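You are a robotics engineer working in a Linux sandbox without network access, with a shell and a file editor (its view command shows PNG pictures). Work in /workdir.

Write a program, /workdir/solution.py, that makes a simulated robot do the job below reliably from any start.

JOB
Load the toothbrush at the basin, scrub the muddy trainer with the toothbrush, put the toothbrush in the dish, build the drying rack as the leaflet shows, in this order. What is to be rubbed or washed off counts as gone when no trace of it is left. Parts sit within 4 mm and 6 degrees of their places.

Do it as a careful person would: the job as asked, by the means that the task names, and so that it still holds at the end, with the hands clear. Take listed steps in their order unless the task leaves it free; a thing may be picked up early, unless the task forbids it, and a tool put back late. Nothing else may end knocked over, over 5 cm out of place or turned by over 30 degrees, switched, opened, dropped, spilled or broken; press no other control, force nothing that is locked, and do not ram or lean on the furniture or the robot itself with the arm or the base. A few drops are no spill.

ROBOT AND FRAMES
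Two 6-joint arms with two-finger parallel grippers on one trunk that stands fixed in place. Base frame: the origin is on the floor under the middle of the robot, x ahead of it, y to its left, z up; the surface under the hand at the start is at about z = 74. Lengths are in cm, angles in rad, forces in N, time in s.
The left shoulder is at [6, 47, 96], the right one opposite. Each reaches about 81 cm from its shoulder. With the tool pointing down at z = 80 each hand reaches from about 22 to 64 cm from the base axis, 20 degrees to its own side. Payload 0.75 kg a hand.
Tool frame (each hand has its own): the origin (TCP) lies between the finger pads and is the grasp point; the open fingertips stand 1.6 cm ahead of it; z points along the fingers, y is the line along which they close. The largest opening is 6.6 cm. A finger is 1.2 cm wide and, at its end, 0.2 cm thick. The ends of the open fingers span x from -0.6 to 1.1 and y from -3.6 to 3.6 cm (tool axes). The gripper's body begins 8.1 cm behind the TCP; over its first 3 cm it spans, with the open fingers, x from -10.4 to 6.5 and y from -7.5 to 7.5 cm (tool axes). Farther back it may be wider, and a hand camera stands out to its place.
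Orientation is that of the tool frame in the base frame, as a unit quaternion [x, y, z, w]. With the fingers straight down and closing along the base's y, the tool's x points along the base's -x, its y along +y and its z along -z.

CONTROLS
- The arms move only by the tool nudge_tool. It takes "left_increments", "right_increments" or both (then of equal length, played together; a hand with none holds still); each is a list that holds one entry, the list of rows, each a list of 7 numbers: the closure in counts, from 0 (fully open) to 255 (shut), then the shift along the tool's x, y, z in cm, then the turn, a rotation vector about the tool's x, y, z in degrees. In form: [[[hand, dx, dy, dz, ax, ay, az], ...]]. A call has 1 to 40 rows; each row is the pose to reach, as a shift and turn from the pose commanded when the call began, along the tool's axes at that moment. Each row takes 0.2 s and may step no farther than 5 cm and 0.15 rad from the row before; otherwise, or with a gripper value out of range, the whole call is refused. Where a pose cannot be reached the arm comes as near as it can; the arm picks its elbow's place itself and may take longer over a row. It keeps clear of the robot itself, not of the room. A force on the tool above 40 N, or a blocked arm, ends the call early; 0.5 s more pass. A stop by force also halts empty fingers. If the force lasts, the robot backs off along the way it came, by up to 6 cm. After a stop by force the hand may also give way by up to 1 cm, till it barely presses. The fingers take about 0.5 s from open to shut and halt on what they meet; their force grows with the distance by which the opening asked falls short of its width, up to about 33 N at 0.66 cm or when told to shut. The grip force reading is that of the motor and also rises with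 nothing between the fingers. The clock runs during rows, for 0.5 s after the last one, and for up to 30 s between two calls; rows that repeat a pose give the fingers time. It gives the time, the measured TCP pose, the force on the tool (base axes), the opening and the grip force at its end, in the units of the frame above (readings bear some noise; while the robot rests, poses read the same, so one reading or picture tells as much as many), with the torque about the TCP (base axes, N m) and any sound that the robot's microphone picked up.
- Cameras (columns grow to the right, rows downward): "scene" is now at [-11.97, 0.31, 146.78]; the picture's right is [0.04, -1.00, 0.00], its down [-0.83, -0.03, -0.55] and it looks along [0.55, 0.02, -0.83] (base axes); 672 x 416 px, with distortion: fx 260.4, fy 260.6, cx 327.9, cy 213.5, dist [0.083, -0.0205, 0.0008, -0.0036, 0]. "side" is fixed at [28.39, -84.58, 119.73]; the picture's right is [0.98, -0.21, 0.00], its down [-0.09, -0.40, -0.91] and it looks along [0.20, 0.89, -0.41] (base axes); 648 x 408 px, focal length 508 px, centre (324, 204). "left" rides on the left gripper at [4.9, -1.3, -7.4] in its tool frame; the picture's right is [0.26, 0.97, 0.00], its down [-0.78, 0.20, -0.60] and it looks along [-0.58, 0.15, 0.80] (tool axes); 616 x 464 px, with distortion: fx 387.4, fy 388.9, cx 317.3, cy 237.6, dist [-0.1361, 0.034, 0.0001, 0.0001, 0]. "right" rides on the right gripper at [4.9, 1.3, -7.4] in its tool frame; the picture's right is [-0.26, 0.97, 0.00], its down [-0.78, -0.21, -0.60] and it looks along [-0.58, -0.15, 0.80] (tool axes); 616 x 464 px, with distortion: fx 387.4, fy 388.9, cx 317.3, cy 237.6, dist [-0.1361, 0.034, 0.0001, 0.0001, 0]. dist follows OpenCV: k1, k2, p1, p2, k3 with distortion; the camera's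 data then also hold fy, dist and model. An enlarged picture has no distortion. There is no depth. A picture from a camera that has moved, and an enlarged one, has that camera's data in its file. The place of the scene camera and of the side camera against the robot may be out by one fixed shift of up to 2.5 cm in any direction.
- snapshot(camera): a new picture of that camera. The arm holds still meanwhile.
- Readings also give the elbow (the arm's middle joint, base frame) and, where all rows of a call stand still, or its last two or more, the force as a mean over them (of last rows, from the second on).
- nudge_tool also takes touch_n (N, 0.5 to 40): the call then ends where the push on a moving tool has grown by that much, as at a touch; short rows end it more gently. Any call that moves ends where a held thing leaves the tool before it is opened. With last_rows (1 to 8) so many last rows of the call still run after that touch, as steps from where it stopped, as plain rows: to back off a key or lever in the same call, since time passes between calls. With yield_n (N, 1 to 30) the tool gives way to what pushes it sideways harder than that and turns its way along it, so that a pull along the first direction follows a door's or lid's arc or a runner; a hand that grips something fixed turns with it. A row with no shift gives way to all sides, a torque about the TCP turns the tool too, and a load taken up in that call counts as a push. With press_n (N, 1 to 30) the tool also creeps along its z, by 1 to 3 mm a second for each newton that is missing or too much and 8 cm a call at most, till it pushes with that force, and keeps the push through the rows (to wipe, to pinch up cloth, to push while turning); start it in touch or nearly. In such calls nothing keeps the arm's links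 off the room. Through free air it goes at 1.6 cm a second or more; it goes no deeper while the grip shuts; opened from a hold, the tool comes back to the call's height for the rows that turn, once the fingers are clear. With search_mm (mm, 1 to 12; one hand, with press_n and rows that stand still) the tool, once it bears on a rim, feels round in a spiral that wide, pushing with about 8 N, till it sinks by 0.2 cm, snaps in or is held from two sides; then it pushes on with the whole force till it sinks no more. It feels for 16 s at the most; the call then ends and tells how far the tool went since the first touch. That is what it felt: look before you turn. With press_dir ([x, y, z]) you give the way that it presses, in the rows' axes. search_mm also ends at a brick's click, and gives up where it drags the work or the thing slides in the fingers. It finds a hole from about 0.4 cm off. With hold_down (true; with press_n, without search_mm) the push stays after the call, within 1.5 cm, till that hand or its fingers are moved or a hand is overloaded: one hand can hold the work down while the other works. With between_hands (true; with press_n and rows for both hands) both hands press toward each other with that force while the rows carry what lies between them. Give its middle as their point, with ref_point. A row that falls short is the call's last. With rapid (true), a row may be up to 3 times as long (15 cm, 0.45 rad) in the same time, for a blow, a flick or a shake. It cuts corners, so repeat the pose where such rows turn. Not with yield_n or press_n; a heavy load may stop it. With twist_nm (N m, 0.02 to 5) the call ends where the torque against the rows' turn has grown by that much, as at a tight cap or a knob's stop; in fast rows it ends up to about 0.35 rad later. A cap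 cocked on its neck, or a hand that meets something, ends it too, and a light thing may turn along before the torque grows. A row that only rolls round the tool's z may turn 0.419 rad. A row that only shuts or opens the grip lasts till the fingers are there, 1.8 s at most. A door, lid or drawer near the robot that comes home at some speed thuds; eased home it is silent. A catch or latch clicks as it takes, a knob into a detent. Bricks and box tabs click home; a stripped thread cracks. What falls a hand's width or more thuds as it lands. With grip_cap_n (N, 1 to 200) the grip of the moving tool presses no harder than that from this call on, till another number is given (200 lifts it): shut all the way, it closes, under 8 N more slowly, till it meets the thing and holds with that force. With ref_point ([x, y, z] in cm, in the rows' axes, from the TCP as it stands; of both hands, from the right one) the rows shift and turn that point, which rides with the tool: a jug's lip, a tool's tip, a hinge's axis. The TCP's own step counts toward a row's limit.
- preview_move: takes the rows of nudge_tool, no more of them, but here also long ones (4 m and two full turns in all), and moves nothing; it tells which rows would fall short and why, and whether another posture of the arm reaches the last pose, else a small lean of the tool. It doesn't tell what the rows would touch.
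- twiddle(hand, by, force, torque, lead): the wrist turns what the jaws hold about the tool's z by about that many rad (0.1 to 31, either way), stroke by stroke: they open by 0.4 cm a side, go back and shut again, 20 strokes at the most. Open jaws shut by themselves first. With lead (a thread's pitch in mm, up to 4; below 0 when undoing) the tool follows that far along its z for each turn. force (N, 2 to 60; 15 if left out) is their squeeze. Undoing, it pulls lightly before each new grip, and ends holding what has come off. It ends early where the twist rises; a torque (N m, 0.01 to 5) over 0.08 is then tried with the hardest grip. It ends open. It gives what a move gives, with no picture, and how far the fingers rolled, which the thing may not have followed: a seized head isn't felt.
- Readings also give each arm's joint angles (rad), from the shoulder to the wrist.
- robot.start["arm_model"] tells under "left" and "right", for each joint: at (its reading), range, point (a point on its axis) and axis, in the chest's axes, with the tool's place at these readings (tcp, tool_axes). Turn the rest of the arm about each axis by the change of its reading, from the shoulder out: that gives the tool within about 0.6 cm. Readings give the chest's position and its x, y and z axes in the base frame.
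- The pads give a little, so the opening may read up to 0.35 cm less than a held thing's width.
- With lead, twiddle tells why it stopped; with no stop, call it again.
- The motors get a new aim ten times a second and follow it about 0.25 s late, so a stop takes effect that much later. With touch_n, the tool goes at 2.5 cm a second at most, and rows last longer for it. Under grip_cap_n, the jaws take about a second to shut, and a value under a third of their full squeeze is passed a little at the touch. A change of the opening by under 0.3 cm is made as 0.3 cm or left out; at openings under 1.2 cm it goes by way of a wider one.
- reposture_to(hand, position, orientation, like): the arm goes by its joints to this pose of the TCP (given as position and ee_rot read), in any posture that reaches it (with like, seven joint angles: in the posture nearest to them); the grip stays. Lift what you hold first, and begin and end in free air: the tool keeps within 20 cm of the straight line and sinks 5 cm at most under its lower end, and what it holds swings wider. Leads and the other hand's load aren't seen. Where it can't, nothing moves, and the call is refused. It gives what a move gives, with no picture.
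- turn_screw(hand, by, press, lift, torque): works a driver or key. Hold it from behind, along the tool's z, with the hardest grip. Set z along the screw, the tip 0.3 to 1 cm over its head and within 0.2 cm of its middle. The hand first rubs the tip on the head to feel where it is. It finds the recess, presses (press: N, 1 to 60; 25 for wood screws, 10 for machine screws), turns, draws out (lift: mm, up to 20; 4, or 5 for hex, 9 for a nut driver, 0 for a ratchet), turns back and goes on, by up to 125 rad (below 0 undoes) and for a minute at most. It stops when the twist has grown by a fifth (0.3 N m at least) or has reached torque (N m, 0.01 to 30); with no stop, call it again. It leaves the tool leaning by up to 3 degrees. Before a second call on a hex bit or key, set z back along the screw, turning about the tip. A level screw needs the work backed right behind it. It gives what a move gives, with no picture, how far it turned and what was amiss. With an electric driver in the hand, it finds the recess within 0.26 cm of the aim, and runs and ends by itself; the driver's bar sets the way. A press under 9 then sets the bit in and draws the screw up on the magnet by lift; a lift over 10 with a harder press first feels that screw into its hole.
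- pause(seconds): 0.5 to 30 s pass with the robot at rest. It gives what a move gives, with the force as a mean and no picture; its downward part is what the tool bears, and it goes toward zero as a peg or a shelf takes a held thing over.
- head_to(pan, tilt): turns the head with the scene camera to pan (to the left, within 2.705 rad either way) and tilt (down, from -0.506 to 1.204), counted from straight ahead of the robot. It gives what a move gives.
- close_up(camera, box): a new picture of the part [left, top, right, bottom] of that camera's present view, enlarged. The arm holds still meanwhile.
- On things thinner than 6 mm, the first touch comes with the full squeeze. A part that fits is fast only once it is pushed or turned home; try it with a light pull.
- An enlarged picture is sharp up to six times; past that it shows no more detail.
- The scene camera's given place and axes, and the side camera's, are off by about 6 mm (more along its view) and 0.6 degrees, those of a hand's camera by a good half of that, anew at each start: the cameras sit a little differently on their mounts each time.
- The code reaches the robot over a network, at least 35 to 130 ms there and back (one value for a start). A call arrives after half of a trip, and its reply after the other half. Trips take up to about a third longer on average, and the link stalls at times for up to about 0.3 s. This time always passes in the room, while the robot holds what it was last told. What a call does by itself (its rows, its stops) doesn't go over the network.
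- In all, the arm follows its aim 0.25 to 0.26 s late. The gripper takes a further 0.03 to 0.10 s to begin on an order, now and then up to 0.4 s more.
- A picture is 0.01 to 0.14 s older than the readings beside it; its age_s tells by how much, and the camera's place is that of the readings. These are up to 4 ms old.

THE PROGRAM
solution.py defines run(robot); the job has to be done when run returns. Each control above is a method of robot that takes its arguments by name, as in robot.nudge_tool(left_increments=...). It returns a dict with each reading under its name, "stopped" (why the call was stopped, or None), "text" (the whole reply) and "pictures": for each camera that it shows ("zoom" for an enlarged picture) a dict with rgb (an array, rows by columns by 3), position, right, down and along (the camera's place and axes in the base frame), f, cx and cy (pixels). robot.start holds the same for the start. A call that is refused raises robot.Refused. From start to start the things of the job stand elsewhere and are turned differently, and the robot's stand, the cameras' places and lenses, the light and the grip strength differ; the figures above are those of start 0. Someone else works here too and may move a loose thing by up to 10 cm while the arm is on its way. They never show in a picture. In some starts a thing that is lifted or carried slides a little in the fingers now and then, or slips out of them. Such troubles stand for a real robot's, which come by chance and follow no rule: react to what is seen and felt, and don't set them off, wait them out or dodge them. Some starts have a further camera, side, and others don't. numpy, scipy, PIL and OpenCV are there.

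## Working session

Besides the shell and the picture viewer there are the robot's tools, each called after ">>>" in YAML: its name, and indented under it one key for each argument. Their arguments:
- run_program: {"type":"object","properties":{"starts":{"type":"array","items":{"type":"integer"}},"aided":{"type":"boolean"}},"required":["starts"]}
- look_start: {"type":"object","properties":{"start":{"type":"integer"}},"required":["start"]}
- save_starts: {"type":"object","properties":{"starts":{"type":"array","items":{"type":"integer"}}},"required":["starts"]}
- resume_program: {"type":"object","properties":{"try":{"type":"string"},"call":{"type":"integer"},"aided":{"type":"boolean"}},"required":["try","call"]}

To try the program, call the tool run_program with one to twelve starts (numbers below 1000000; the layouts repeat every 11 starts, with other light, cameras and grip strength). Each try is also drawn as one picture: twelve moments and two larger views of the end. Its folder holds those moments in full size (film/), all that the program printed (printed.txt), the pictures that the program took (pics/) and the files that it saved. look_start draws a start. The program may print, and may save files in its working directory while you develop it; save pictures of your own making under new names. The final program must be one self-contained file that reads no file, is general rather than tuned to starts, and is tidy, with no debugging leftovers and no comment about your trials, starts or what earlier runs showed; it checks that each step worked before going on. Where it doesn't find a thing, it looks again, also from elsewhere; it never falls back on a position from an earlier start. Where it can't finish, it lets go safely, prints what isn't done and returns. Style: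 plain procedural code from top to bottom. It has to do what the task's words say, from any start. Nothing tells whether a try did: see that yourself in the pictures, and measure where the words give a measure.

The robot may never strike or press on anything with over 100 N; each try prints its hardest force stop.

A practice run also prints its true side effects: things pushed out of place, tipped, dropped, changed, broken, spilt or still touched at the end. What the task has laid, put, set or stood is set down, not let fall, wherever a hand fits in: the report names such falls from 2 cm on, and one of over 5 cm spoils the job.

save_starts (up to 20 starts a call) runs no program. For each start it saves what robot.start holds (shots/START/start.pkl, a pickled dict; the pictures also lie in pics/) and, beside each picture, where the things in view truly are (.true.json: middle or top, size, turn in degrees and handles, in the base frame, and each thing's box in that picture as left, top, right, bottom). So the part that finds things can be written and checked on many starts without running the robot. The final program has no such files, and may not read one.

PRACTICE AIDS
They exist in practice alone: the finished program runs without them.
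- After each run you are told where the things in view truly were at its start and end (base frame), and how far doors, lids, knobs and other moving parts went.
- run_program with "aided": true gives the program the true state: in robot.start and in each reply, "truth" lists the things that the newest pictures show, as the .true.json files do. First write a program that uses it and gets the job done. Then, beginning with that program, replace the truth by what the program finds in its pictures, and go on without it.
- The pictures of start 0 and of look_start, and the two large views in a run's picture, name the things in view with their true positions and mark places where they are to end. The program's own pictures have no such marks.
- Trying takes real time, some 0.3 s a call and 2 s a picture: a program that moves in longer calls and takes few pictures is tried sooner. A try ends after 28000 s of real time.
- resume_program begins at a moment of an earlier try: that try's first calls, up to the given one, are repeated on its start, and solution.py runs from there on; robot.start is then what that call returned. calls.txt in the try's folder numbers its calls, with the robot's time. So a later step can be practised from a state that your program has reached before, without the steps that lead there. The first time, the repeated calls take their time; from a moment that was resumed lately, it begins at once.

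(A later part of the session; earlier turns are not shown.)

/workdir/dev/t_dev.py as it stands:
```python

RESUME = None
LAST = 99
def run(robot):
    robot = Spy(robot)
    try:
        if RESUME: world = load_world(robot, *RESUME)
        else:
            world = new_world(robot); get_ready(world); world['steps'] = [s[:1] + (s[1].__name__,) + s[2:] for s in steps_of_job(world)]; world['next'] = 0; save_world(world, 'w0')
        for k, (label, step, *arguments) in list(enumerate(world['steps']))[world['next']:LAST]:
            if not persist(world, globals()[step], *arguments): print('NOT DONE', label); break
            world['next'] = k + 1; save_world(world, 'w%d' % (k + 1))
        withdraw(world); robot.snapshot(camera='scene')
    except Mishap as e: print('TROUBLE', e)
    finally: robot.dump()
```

```bash
cd /workdir/dev; wc -l p?_*.py t_dev.py d_aid.py; cat build.sh; cat p1_geom.py p2_shapes.py
```

```text
  129 p1_geom.py
  143 p2_shapes.py
  201 p3_see.py
  188 p4_arm.py
  285 p5_find.py
  132 p6_plan.py
   82 p7_ready.py
  122 p8_grasp.py
  190 p9_carry.py
  160 pa_wash.py
   79 pb_job.py
   15 t_dev.py
   90 d_aid.py
 1816 total
#!/bin/bash
# usage: build.sh [extra files]  -> /workdir/solution.py
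cd /workdir/dev; cat $(ls p[0-9a-z]_*.py) "$@" > ../solution.py; python3 -m py_compile ../solution.py && wc -l ../solution.py
import cv2
import numpy as np
from scipy import ndimage
from scipy.spatial import ConvexHull, cKDTree
from scipy.spatial.transform import Rotation

TABLE, WATER = 74.0, 3.0
DECK_X, DECK_Z = 17.7, 83.5
DEG = np.pi / 180
SIDE = {'left': -1.0, 'right': 1.0}


class Mishap(Exception):
    """One try at a step has failed."""


# ---------------------------------------------------------------- geometry

def turn(vector):
    return cv2.Rodrigues(np.array(vector, float))[0]


def turn_of(R):
    return Rotation.from_matrix(R).as_rotvec()


def rx(a):
    c, s = np.cos(a), np.sin(a)
    return np.array([[1, 0, 0], [0, c, -s], [0, s, c]])


def ry(a):
    c, s = np.cos(a), np.sin(a)
    return np.array([[c, 0, s], [0, 1, 0], [-s, 0, c]])


def rz(a):
    c, s = np.cos(a), np.sin(a)
    return np.array([[c, -s, 0], [s, c, 0], [0, 0, 1]])


def pose(place=(0, 0, 0), R=np.eye(3)):
    T = np.eye(4)
    T[:3, :3], T[:3, 3] = R, place
    return T


def inverse(T):
    return pose(-T[:3, :3].T @ T[:3, 3], T[:3, :3].T)


def apply(T, points):
    return np.asarray(points, float) @ T[:3, :3].T + T[:3, 3]


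def moved(T, step):
    """T shifted, and turned about its own origin, in base axes."""
    return pose(T[:3, 3] + step[:3], turn(step[3:]) @ T[:3, :3] if len(step) > 3 else T[:3, :3])


def gap(T, goal):
    """The step for which moved(T, step) is the goal."""
    return np.r_[goal[:3, 3] - T[:3, 3], turn_of(goal[:3, :3] @ T[:3, :3].T)]


def raised(T, height):
    return moved(T, [0, 0, height])


def heading(T):
    return np.arctan2(T[1, 0], T[0, 0])


def length(v):
    return float(np.linalg.norm(v))


def aim(yaw, pitch=0.0, lean=0.0):
    """Fingers down, then pitched ahead and leant to the left of the heading yaw; degrees."""
    return rz(yaw * DEG) @ ry(-pitch * DEG) @ rx(lean * DEG) @ np.diag([-1.0, 1.0, -1.0])


# ---------------------------------------------------------------- the arm's joints

UPPER_ARM = np.array([5.955, 0.0, 30.0])
FOREARM, WRIST_TO_TCP = 30.0, 19.99
TOOL_AXES = np.array([[0, 0, 1.0], [0, 1, 0], [-1, 0, 0]])


def shoulder(hand):
    return np.array([6.0, -47.0 * SIDE[hand], 96.0])


def chain(hand, q):
    """The tool's pose, and each joint's place and axis, at the six joint angles q."""
    s = SIDE[hand]
    waist = rz(s * q[0])
    elbow = shoulder(hand) + waist @ ry(q[1]) @ UPPER_ARM
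    fore = waist @ ry(q[1] + q[2] - np.pi / 2)
    wrist = elbow + fore[:, 0] * FOREARM
    rolled = fore @ rx(s * q[3])
    end = rolled @ ry(q[4]) @ rx(s * q[5])
    places = np.array([shoulder(hand), shoulder(hand), elbow, wrist, wrist, wrist])
    axes = np.array([s * waist[:, 2], waist[:, 1], waist[:, 1], s * fore[:, 0], rolled[:, 1], s * end[:, 0]])
    return pose(wrist + end[:, 0] * WRIST_TO_TCP, end @ TOOL_AXES), places, axes


def jacobian(hand, q):
    T, places, axes = chain(hand, q)
    return np.c_[np.cross(axes, T[:3, 3] - places), axes].T


def stretch(hand, T):
    """The distance from the shoulder to the wrist at this pose of the tool."""
    return length(T[:3, 3] - T[:3, 2] * WRIST_TO_TCP - shoulder(hand))


def joints_for(hand, T):
    s, upper = SIDE[hand], length(UPPER_ARM)
    w = T[:3, 3] - T[:3, 2] * WRIST_TO_TCP - shoulder(hand)
    d = min(length(w), upper + FOREARM - 1e-6)
    bend = np.arctan2(UPPER_ARM[0], UPPER_ARM[2])
    waist = np.arctan2(w[1], w[0])
    lift = (np.pi / 2 - np.arctan2(w[2], np.hypot(w[0], w[1])) - bend
            - np.arccos(np.clip((upper ** 2 + d ** 2 - FOREARM ** 2) / (2 * upper * d), -1, 1)))
    elbow = np.pi + bend - np.arccos(np.clip((upper ** 2 + FOREARM ** 2 - d ** 2) / (2 * upper * FOREARM), -1, 1))
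    M = (rz(waist) @ ry(lift + elbow - np.pi / 2)).T @ T[:3, :3] @ TOOL_AXES.T
    return np.array([s * waist, lift, elbow, s * np.arctan2(M[1, 0], -M[2, 0]),
                     np.arccos(np.clip(M[0, 0], -1, 1)), s * np.arctan2(M[0, 1], M[0, 2])])


# ---------------------------------------------------------------- the things' shapes

# A shape is a list of convex pieces (layer, tint, corner points), in cm in the thing's own frame.
# Higher layers are drawn over lower ones; a fraction of a layer counts as being a little nearer.
# A tint's row holds the colour mix that falls at its border and the least fall that counts.
TEAL, WOOD, CLOTH, RED, YELLOW, GREEN, SOLE, LIT, BLACK, GREY, PLAIN, HIDING = range(12)
MASKING = (BLACK, HIDING)
UNTRACED = (GREY, PLAIN, HIDING)
TINTS = np.array([[-1, 1, 0, .015], [1, 0, -1, .02], [-1, 0, .4, .02], [1, -.5, -.5, .03], [.5, .5, -1, .03],
                  [0, 1, -1, .015], [0, 0, -1, .025], [.33, .33, .33, .008], [-.33, -.33, -.33, .025],
                  [0, 0, 0, 1], [0, 0, 0, 1], [0, 0, 0, 1]])

# The left trainer's upper, heel to toe: x, then seven y and seven z of each cross-section.
UPPER = np.array([
    [-12.61, -0.77, -0.88, 0.36, -0.05, -0.53, 1.07, 0.72, 3.22, 4.12, 5.4, 6.01, 5.55, 4.08, 3.2],
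    [-12.04, -2.04, -1.96, -0.46, 0.05, 0.5, 2.12, 1.98, 3.16, 5.32, 8.26, 9.13, 8.35, 5.07, 3.1],
    [-11, -3.03, -2.99, -1.46, 0.04, 1.55, 3.02, 3.03, 3.13, 5.39, 8.87, 9.37, 8.79, 5.01, 3.13],
    [-9.5, -3.53, -3.56, -2.24, -0.01, 2.3, 3.57, 3.58, 3.11, 5.12, 8.28, 8.59, 8.18, 4.73, 3.14],
    [-7.5, -3.56, -3.61, -2.66, 0.03, 2.72, 3.61, 3.66, 3.1, 4.94, 7.81, 7.91, 7.66, 4.75, 3.1],
    [-5, -3.38, -3.47, -2.79, 0.09, 2.79, 3.56, 3.61, 2.89, 4.83, 7.91, 7.67, 7.89, 4.94, 2.89],
    [-2.5, -3.35, -3.43, -2.46, 0.19, 2.18, 3.57, 3.68, 2.65, 5.09, 8.37, 8.3, 8.87, 5.18, 2.68],
    [-0.5, -3.56, -3.59, -2.16, 0.25, 2.1, 3.83, 3.85, 2.51, 5.1, 7.83, 8.32, 8.26, 4.91, 2.46],
    [2, -4.29, -4.19, -2.44, 0.22, 2.71, 4.29, 4.44, 2.31, 4.51, 6.52, 7.35, 6.29, 4.36, 2.22],
    [4.5, -4.54, -4.23, -2.65, 0.12, 3.48, 4.27, 4.49, 2.14, 3.84, 5.3, 6.07, 4.76, 3.56, 2.1],
    [7, -4.15, -3.85, -2.7, -0.05, 3.19, 3.71, 3.98, 2.12, 3.31, 4.45, 5, 3.72, 3.09, 2.12],
    [9, -3.73, -3.36, -2.48, -0.2, 2.57, 3.04, 3.36, 2.2, 3.1, 3.97, 4.33, 3.48, 2.96, 2.22],
    [10.6, -3.06, -2.72, -1.98, -0.31, 1.71, 2.24, 2.55, 2.52, 3.07, 3.66, 3.86, 3.51, 3.07, 2.52],
    [11.95, -1.91, -1.73, -1.27, -0.38, 0.55, 0.95, 1.31, 2.77, 2.99, 3.29, 3.45, 3.24, 3.02, 2.75],
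    [12.33, -0.72, -0.96, -0.64, -0.43, -0.48, -0.24, 0.05, 2.95, 2.88, 2.78, 2.8, 2.74, 2.81, 2.91]])
# The left insole, heel to toe: x, inner edge, outer edge.
INSOLE = np.array([
    [-11.05, -10.7, -10, -9, -7.5, -5, -2.5, -0.5, 1.5, 3.5, 5.5, 7, 8.5, 10, 11.2, 12.8, 13.21],
    [-0.15, -1.27, -1.94, -2.35, -2.49, -2.45, -2.4, -2.53, -3.08, -3.66, -3.96, -3.94, -3.77, -3.45, -3.01, -1.83, -1],
    [0.12, 1.25, 1.99, 2.45, 2.61, 2.68, 2.84, 3.12, 3.49, 3.83, 3.92, 3.71, 3.38, 2.89, 2.32, 0.79, -0.24]]).T
# The toothbrush, tail to head, bristles down: x, half width, z of the middle, half height.
HANDLE = np.array([[-9.15, -8.7, -7.5, -4, -1, 1.5, 4, 5.5, 6.5, 7.8, 8.8, 9.15],
                   [0.2, 0.64, 0.63, 0.55, 0.63, 0.36, 0.23, 0.38, 0.67, 0.63, 0.53, 0.22],
                   [0.5, 0.36, 0.38, 0.35, 0.32, 0.44, 0.48, 0.49, 0.48, 0.49, 0.45, 0.55],
                   [0.1, 0.5, 0.41, 0.43, 0.45, 0.32, 0.29, 0.31, 0.33, 0.29, 0.4, 0.09]]).T


def box(xs, ys, zs):
    return np.array([[x, y, z] for x in xs for y in ys for z in zs], float)


def ring(radius, count=16):
    a = np.arange(count) * 2 * np.pi / count
    return radius * np.c_[np.cos(a), np.sin(a)]


def rounded(half_x, half_y, radius, z):
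    return np.array([[sx * (half_x - radius + radius * np.cos(a)), sy * (half_y - radius + radius * np.sin(a)), z]
                     for sx in (-1, 1) for sy in (-1, 1) for a in np.linspace(0, np.pi / 2, 4)])


def loft(sections, tint, layer=0):
    return [(layer, tint, np.r_[a, b]) for a, b in zip(sections, sections[1:])]


def tray_shape():
    shape = [(-4, GREY, np.r_[rounded(14.7, 14.7, 1.4, 0), rounded(15, 15, 1.6, 1.6)]),
             (-2, GREY, box((-12.5, 12.5), (-.2, .2), (.3, 1.6))), (-1, LIT, box((-12.46, 12.46), (-.19, .19), [1.92]))]
    shape += [(-3, LIT, box((x - .27, x + .27), (-11.15, 11.15), [.82])) for x in range(-12, 13, 2)]
    for place in box((-6, 6), (-13.2, 13.2), [0]):
        shape.append((0.05, GREY, box((-1.1, 1.1), (-.95, .95), (.3, 2.8)) + place))
        for k in (-1, 1):
            shape += [(0, LIT, box((-1.03, 1.03), (k * .63, k * .94), [2.76]) + place),
                      (0, LIT, box((k * .73, k * 1.03), (-.94, .94), [2.76]) + place)]
    return shape


def frame_shape():
    shape, ys = [(0, TEAL, box((-5.5, 5.5), (-.42, .42), (z - .65, z + .65))) for z in (5.16, 12.16)], (-.52, .52)
    for x in (-6, 6):
        pieces = [box((-.66, .66), ys, zs) for zs in ((2.4, 7), (6.9, 14.3))] + [
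            np.r_[box((-.4, .4), ys, [0]), box((-.66, .66), ys, (.3, 2.45))], box((-1.26, 1.26), ys, (14.21, 15.13))]
        pieces += [np.r_[box((k * .69, k * 1.26), ys, (15, 15.94)), box((k * .92, k * 1.26), ys, [16.39])]
                   for k in (-1, 1)]
        shape += [(0, TEAL, piece + (x, 0, 0)) for piece in pieces]
    return shape


def rail_shape():
    rod = loft([np.insert(ring(.58, 24), 1, y, 1) for y in np.linspace(-14, 14, 5)], WOOD)
    return rod + [(0, TEAL, box((-.82, .82), (k * 14.06, k * 15.1), (-.82, .82))) for k in (-1, 1)]


def insole_shape(side, ball=0.0, toe=0.0):
    """The insole, sloping down from its ball and from its toe on. A hanging forefoot is too limp to go by."""
    sections = [box([x], (side * a, side * b), [.4 - ball * max(x - 1.5, 0) - toe * max(x - 7, 0)]) for x, a, b in INSOLE]
    return loft(sections[:9], SOLE, 0.5) + loft(sections[8:], HIDING if ball else SOLE, 0.5)


def trainer_shape(side):
    upper = [np.c_[np.full(7, row[0]), side * row[1:8], row[8:]] for row in UPPER]
    sole = [np.r_[box([row[0] * 1.03], [side * (row[1] - .35)], (0, row[8])),
                  box([row[0] * 1.03], [side * (row[7] + .35)], (0, row[14]))] for row in UPPER]
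    return loft(upper, CLOTH) + loft(sole, PLAIN, -0.9) + [(0, PLAIN, box((-12.4, -11), (-.6, .6), (9, 10.6)))]


def brush_shape():
    handle = loft([np.c_[np.full(12, x), ring(1, 12) * (w, h) + (0, z)] for x, w, z, h in HANDLE], GREEN, 0.2)
    return handle + [(0.1, PLAIN, box((6.3, 8.8), (-.5, .5), (-.75, .2)))]


def brush_rest_shape():
    return [(-2, TEAL, box((-6.5, 6.5), (-1.5, 1.5), (0, .3)))] + [
        (-1, TEAL, box((x - .35, x + .35), (-1.3, 1.3), (.3, 2.1))) for x in (-5.9, 5.9)]


def insole_rest_shape():
    return [(-2, WOOD, box((-8.5, 8.5), (-.6, .6), (0, 1.2)))] + [
        (-1, WOOD, box((x - .6, x + .6), (-10, 10), (0, 1.6))) for x in (-8.35, 1.5, 8.35)]


def basin_shape():
    rings = [np.c_[ring(r, 48), np.full(48, z)] for r, z in ((4.75, 0), (5.95, 1.3), (6.88, 3.3), (7.47, 6.01))]
    return [(0, RED, np.concatenate(rings))]


def dish_shape():
    return [(-1, YELLOW, np.r_[rounded(11.25, 4.02, 1.33, 1.44), rounded(11.03, 3.72, 1.33, 0)])]


def finger_shape(width, tint):
    shape = []
    for k in (-1, 1):
        y = k * (width / 2 + np.array([0, .17, .69, 3.17, 2.79, .8, 2.8]))
        shape.append((1, tint, np.r_[box((-.22, .78), y[:2], [1.6]), box([-2.73], y[2:4], [-5.5]),
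                                     box([2.23], y[[2, 4]], [-5.5])]))
        root = np.r_[ring(.66) + (2.47, -5.61), [[2.9, -7], [0, -7]]]
        shape.append((2, HIDING, np.concatenate([np.insert(root, 1, v, 1) for v in y[5:]])))
    return shape


def hand_shape():
    """The gripper behind its fingers: slide, finger roots, motor, bracket and camera."""
    return [(2, HIDING, piece) for piece in (
        box((-3.2, 3.2), (-7.5, 7.5), (-10.8, -8.1)), box((-2.8, 2.8), (-6.5, 6.5), (-8.1, -5.5)),
        box((-3.8, 3.8), (-3.5, 3.5), (-23.5, -10.8)), box((-11, 0), (-2.5, 2.5), (-15, -9)),
        box((3, 6.6), (-2.4, 2.4), (-9.8, -6.8)))]
```

```bash
cd /workdir/dev; cat p3_see.py
```

```text
# ---------------------------------------------------------------- fitting shapes to pictures

def camera_pose(picture):
    u, _, vt = np.linalg.svd(np.array([picture['right'], picture['down'], picture['along']], float).T)
    return pose(picture['position'], u @ vt)


def white_of(rgb):
    """The colour of the bright, nearly colourless parts of a picture: mostly the table."""
    pixels = cv2.blur(rgb, (5, 5))[::4, ::4].reshape(-1, 3).astype(float) + 1
    pixels = pixels[pixels.min(1) > np.percentile(pixels.min(1), 80)]
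    return np.median(pixels, axis=0)


def make_view(picture, body, mount, white=None):
    """A picture freed of distortion and colour cast; its camera lies at body['T'] @ mount."""
    rgb = picture['rgb']
    f, centre = np.array([picture['f'], picture.get('fy', picture['f'])]), np.array([picture['cx'], picture['cy']])
    image = rgb.astype(np.float32) / np.float32(white_of(rgb) if white is None else white)
    valid = np.ones(rgb.shape[:2], np.uint8)
    if 'dist' in picture:
        K = np.array([[f[0], 0, centre[0]], [0, f[1], centre[1]], [0, 0, 1]])
        margin = 24 if picture['dist'][0] < 0 else 0
        centre = centre + margin
        wide = np.array([[f[0], 0, centre[0]], [0, f[1], centre[1]], [0, 0, 1]])
        size = (rgb.shape[1] + 2 * margin, rgb.shape[0] + 2 * margin)
        maps = cv2.initUndistortRectifyMap(K, np.array(picture['dist'], float), None, wide, size, cv2.CV_32FC1)
        image = cv2.remap(image, *maps, cv2.INTER_LINEAR, borderMode=cv2.BORDER_REPLICATE)
        valid = cv2.remap(valid, *maps, cv2.INTER_NEAREST)
    valid = cv2.erode(valid, np.ones((7, 7), np.uint8), borderValue=0) > 0
    return dict(image=cv2.GaussianBlur(image, (0, 0), 0.8), valid=valid, f=f, centre=centre, body=body, mount=mount)


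def eye(view):
    return view['body']['T'] @ view['mount']


def project(view, points):
    local = apply(inverse(eye(view)), points)
    return local[..., :2] / np.maximum(local[..., 2:], 1e-3) * view['f'] + view['centre']


def rays(view, pixels):
    flat = (np.reshape(pixels, (-1, 2)) - view['centre']) / view['f']
    return np.c_[flat, np.ones(len(flat))] @ eye(view)[:3, :3].T


def on_level(view, pixels, z):
    origin, way = eye(view)[:3, 3], rays(view, pixels)
    return origin + way * ((z - origin[2]) / np.minimum(way[:, 2:], -1e-3))


def sample(image, pixels, outside=0):
    pixels = np.float32(pixels)
    index = np.rint(pixels).astype(int)
    inside = (index >= 0).all(-1) & (index[..., 0] < image.shape[1]) & (index[..., 1] < image.shape[0])
    index[~inside] = 0
    return np.where(inside, image[index[..., 1], index[..., 0]], outside)


def paint(view, things):
    """Draws the things far to near. Gives each pixel's thing and tint, and the outlines of the convex pieces."""
    height, width = view['valid'].shape
    to_camera = inverse(eye(view))
    pieces = []
    for number, thing in enumerate(things):
        T = to_camera @ thing['T']
        for layer, tint, own in thing['shape']:
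            local = apply(T, own)
            near = local[:, 2] < 1.0
            if near.all():
                continue
            if near.any():
                a, b = np.repeat(local[~near], near.sum(), 0), np.tile(local[near], ((~near).sum(), 1))
                local = np.r_[local[~near], a + (b - a) * (a[:, 2:] - 1.0) / (a[:, 2:] - b[:, 2:])]
            pixels = local[:, :2] / local[:, 2:] * view['f'] + view['centre']
            if (pixels.max(0) < 0).any() or (pixels.min(0) > (width, height)).any():
                continue
            hull = cv2.convexHull(np.float32(pixels), returnPoints=False)[:, 0]
            pieces.append((int(layer), 8 * layer - length(local.mean(0)), number, tint, pixels[hull], local[hull]))
    pieces.sort(key=lambda piece: piece[:2])
    labels = np.full((height, width), -1, np.int32)
    for _, _, number, tint, pixels, _ in pieces:
        cv2.fillConvexPoly(labels, np.int32(np.rint(pixels * 16)), number * len(TINTS) + tint, shift=4)
    return labels, [piece[2:] for piece in pieces]


def outline(view, things, spacing=6.0):
    """Points along the visible borders of the things. Near ones have a stride of more than a pixel."""
    labels, pieces = paint(view, things)
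    pieces = [piece for piece in pieces if piece[1] not in UNTRACED]
    if not pieces:
        return None
    number, tint = (np.concatenate([np.full(len(piece[2]), piece[k]) for piece in pieces]) for k in (0, 1))
    a, A = (np.concatenate([piece[k] for piece in pieces]) for k in (2, 3))
    b, B = (np.concatenate([np.roll(piece[k], -1, 0) for piece in pieces]) for k in (2, 3))
    size = np.linalg.norm(b - a, axis=1) + 1e-9
    count = np.clip(np.ceil(size / spacing), 1, 600).astype(int)
    edge = np.repeat(np.arange(len(a)), count)
    s = ((np.arange(len(edge)) - np.repeat(np.cumsum(count) - count, count) + 0.5) / count[edge])[:, None]
    pixel = a[edge] + (b - a)[edge] * s
    normal = ((b - a) / size[:, None])[edge] @ np.array([[0, -1.0], [1, 0]])
    t = s * A[edge, 2:] / (s * A[edge, 2:] + (1 - s) * B[edge, 2:])
    place = apply(eye(view), A[edge] + (B - A)[edge] * t)
    number, tint = number[edge], tint[edge]
    keep = sample(view['valid'], pixel, False) & (sample(labels, pixel - normal, -1) == number * len(TINTS) + tint)
    for reach in (2.0, 3.5):
        beyond = sample(labels, pixel + reach * normal, -1)
        keep &= (beyond < 0) | ((beyond % len(TINTS) != tint) & ~np.isin(beyond % len(TINTS), MASKING))
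    depth = (A[edge] + (B - A)[edge] * t)[:, 2]
    keep &= (tint != CLOTH) | (depth > 13)
    mix = np.where((tint == GREEN) & (beyond >= 0) & (beyond % len(TINTS) == YELLOW), TEAL, tint)
    own = np.empty_like(place)
    for k, thing in enumerate(things):
        own[number == k] = apply(inverse(thing['T']), place[number == k])
    points = dict(number=number, tint=tint, mix=mix, own=own, pixel=pixel, normal=normal,
                  weight=np.minimum(size / count, spacing)[edge],
                  stride=np.maximum(view['f'][0] / depth / 18, 1))
    return {key: value[keep] for key, value in points.items()} if keep.any() else None


def find_borders(view, points, span):
    """How many strides along each normal the picture has the border of that tint, and whether it has one."""
    steps = np.arange(-span - 1.0, span + 1.01, 0.5)
    where = np.float32(points['pixel'][:, None] + np.outer(points['stride'], steps)[..., None] * points['normal'][:, None])
    colours = cv2.remap(view['image'], where[..., 0], where[..., 1], cv2.INTER_LINEAR, borderMode=cv2.BORDER_REPLICATE)
    profile = np.einsum('nsc,nc->ns', colours, TINTS[points['mix'], :3])
    fall = (profile[:, :-2] - profile[:, 2:]) / TINTS[points['mix'], 3:]
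    steps = steps[1:-1]
    peak = (fall[:, 1:-1] >= fall[:, :-2]) & (fall[:, 1:-1] > fall[:, 2:]) & (fall[:, 1:-1] > 1)
    merit = peak * np.minimum(fall[:, 1:-1], 6) * np.exp(-0.5 * (steps[1:-1] / (0.7 * span)) ** 2)
    best, rows = merit.argmax(1) + 1, np.arange(len(fall))
    before, top, after = fall[rows, best - 1], fall[rows, best], fall[rows, best + 1]
    shift = 0.25 * (before - after) / np.minimum(before - 2 * top + after, -1e-6)
    return steps[best] + np.clip(shift, -0.5, 0.5), merit.max(1) > 0


def fit(views, things, free, spans=(12, 8, 5, 3, 3), only=None):
    """Moves the free bodies, each given with the spread or covariance of its pose, till the outlines fit the pictures.

    Gives, for each thing, the length of outline in view (pixels) and the share of it that fits, and the covariance.
    """
    bodies = [body for body, _ in free]
    start = [body['T'].copy() for body in bodies]
    prior = np.zeros((6 * len(free),) * 2)
    for k, (_, spread) in enumerate(free):
        cover = np.diag(spread ** 2) if spread.ndim == 1 else spread
        prior[6 * k:6 * k + 6, 6 * k:6 * k + 6] = np.linalg.inv(cover + 1e-10 * np.eye(6))
    slot = {id(body): 6 * k for k, body in enumerate(bodies)}
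    used = np.array([only is None or any(thing is one for one in only) for thing in things])
    normal_matrix = prior
    for span in spans:
        seen, good, terms = np.zeros((len(things), len(TINTS))), np.zeros((len(things), len(TINTS))), []
        for view in views:
            points = outline(view, things)
            if points is None:
                continue
            offset, found = find_borders(view, points, span)
            np.add.at(seen, (points['number'], points['tint']), points['weight'])
            np.add.at(good, (points['number'], points['tint']), points['weight'] * (found & (np.abs(offset) < 1.8)))
            found &= used[points['number']]
            points = {key: value[found] for key, value in points.items()}
            terms.append((view, points, points['pixel'] + (offset[found] * points['stride'])[:, None] * points['normal']))
        for _ in range(3 if free else 0):
            normal_matrix = prior
            pull = prior @ np.concatenate([gap(body['T'], T) for body, T in zip(bodies, start)])
            for view, points, target in terms:
                miss, rows, depth = border_terms(view, things, points, target, slot)
                noise = np.hypot(0.6, np.where(points['tint'] == CLOTH, 0.08, 0.02) * view['f'][0] / depth)
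                doubtful = miss / np.maximum(0.3 * span * points['stride'], noise)
                trust = points['weight'] / 40 / noise ** 2 / (1 + doubtful ** 2) ** (1 if span > 9 else 2)
                normal_matrix = normal_matrix + (rows.T * trust) @ rows
                pull = pull + rows.T @ (trust * miss)
            step = np.linalg.solve(normal_matrix, pull)
            for k, body in enumerate(bodies):
                body['T'] = moved(body['T'], step[6 * k:6 * k + 6])
    share = np.minimum(good.sum(1) / (seen.sum(1) + 1), ((good + 20) / (seen + 20)).min(1) + 0.15)
    return dict(seen=seen.sum(1), share=share, cover=np.linalg.inv(normal_matrix) if free else None)


def border_terms(view, things, points, target, slot):
    """Each border point's miss in pixels, and how the bodies' steps change it."""
    poses = np.array([thing['T'] for thing in things])[points['number']]
    place = np.einsum('nij,nj->ni', poses[:, :3, :3], points['own']) + poses[:, :3, 3]
    camera = eye(view)
    local = apply(inverse(camera), place)
    flat, depth = local[:, :2] / local[:, 2:], local[:, 2]
    miss = ((target - flat * view['f'] - view['centre']) * points['normal']).sum(1)
    scaled = points['normal'] * view['f'] / depth[:, None]
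    way = np.c_[scaled, -(scaled * flat).sum(1)] @ camera[:3, :3].T
    rows = np.zeros((len(place), 6 * len(slot)))
    for k, thing in enumerate(things):
        if id(thing) in slot:
            mine, at = points['number'] == k, slot[id(thing)]
            rows[mine, at:at + 6] += np.c_[way[mine], np.cross(place[mine] - thing['T'][:3, 3], way[mine])]
    if id(view['body']) in slot:
        at = slot[id(view['body'])]
        rows[:, at:at + 6] -= np.c_[way, np.cross(place - view['body']['T'][:3, 3], way)]
    return miss, rows, depth
```

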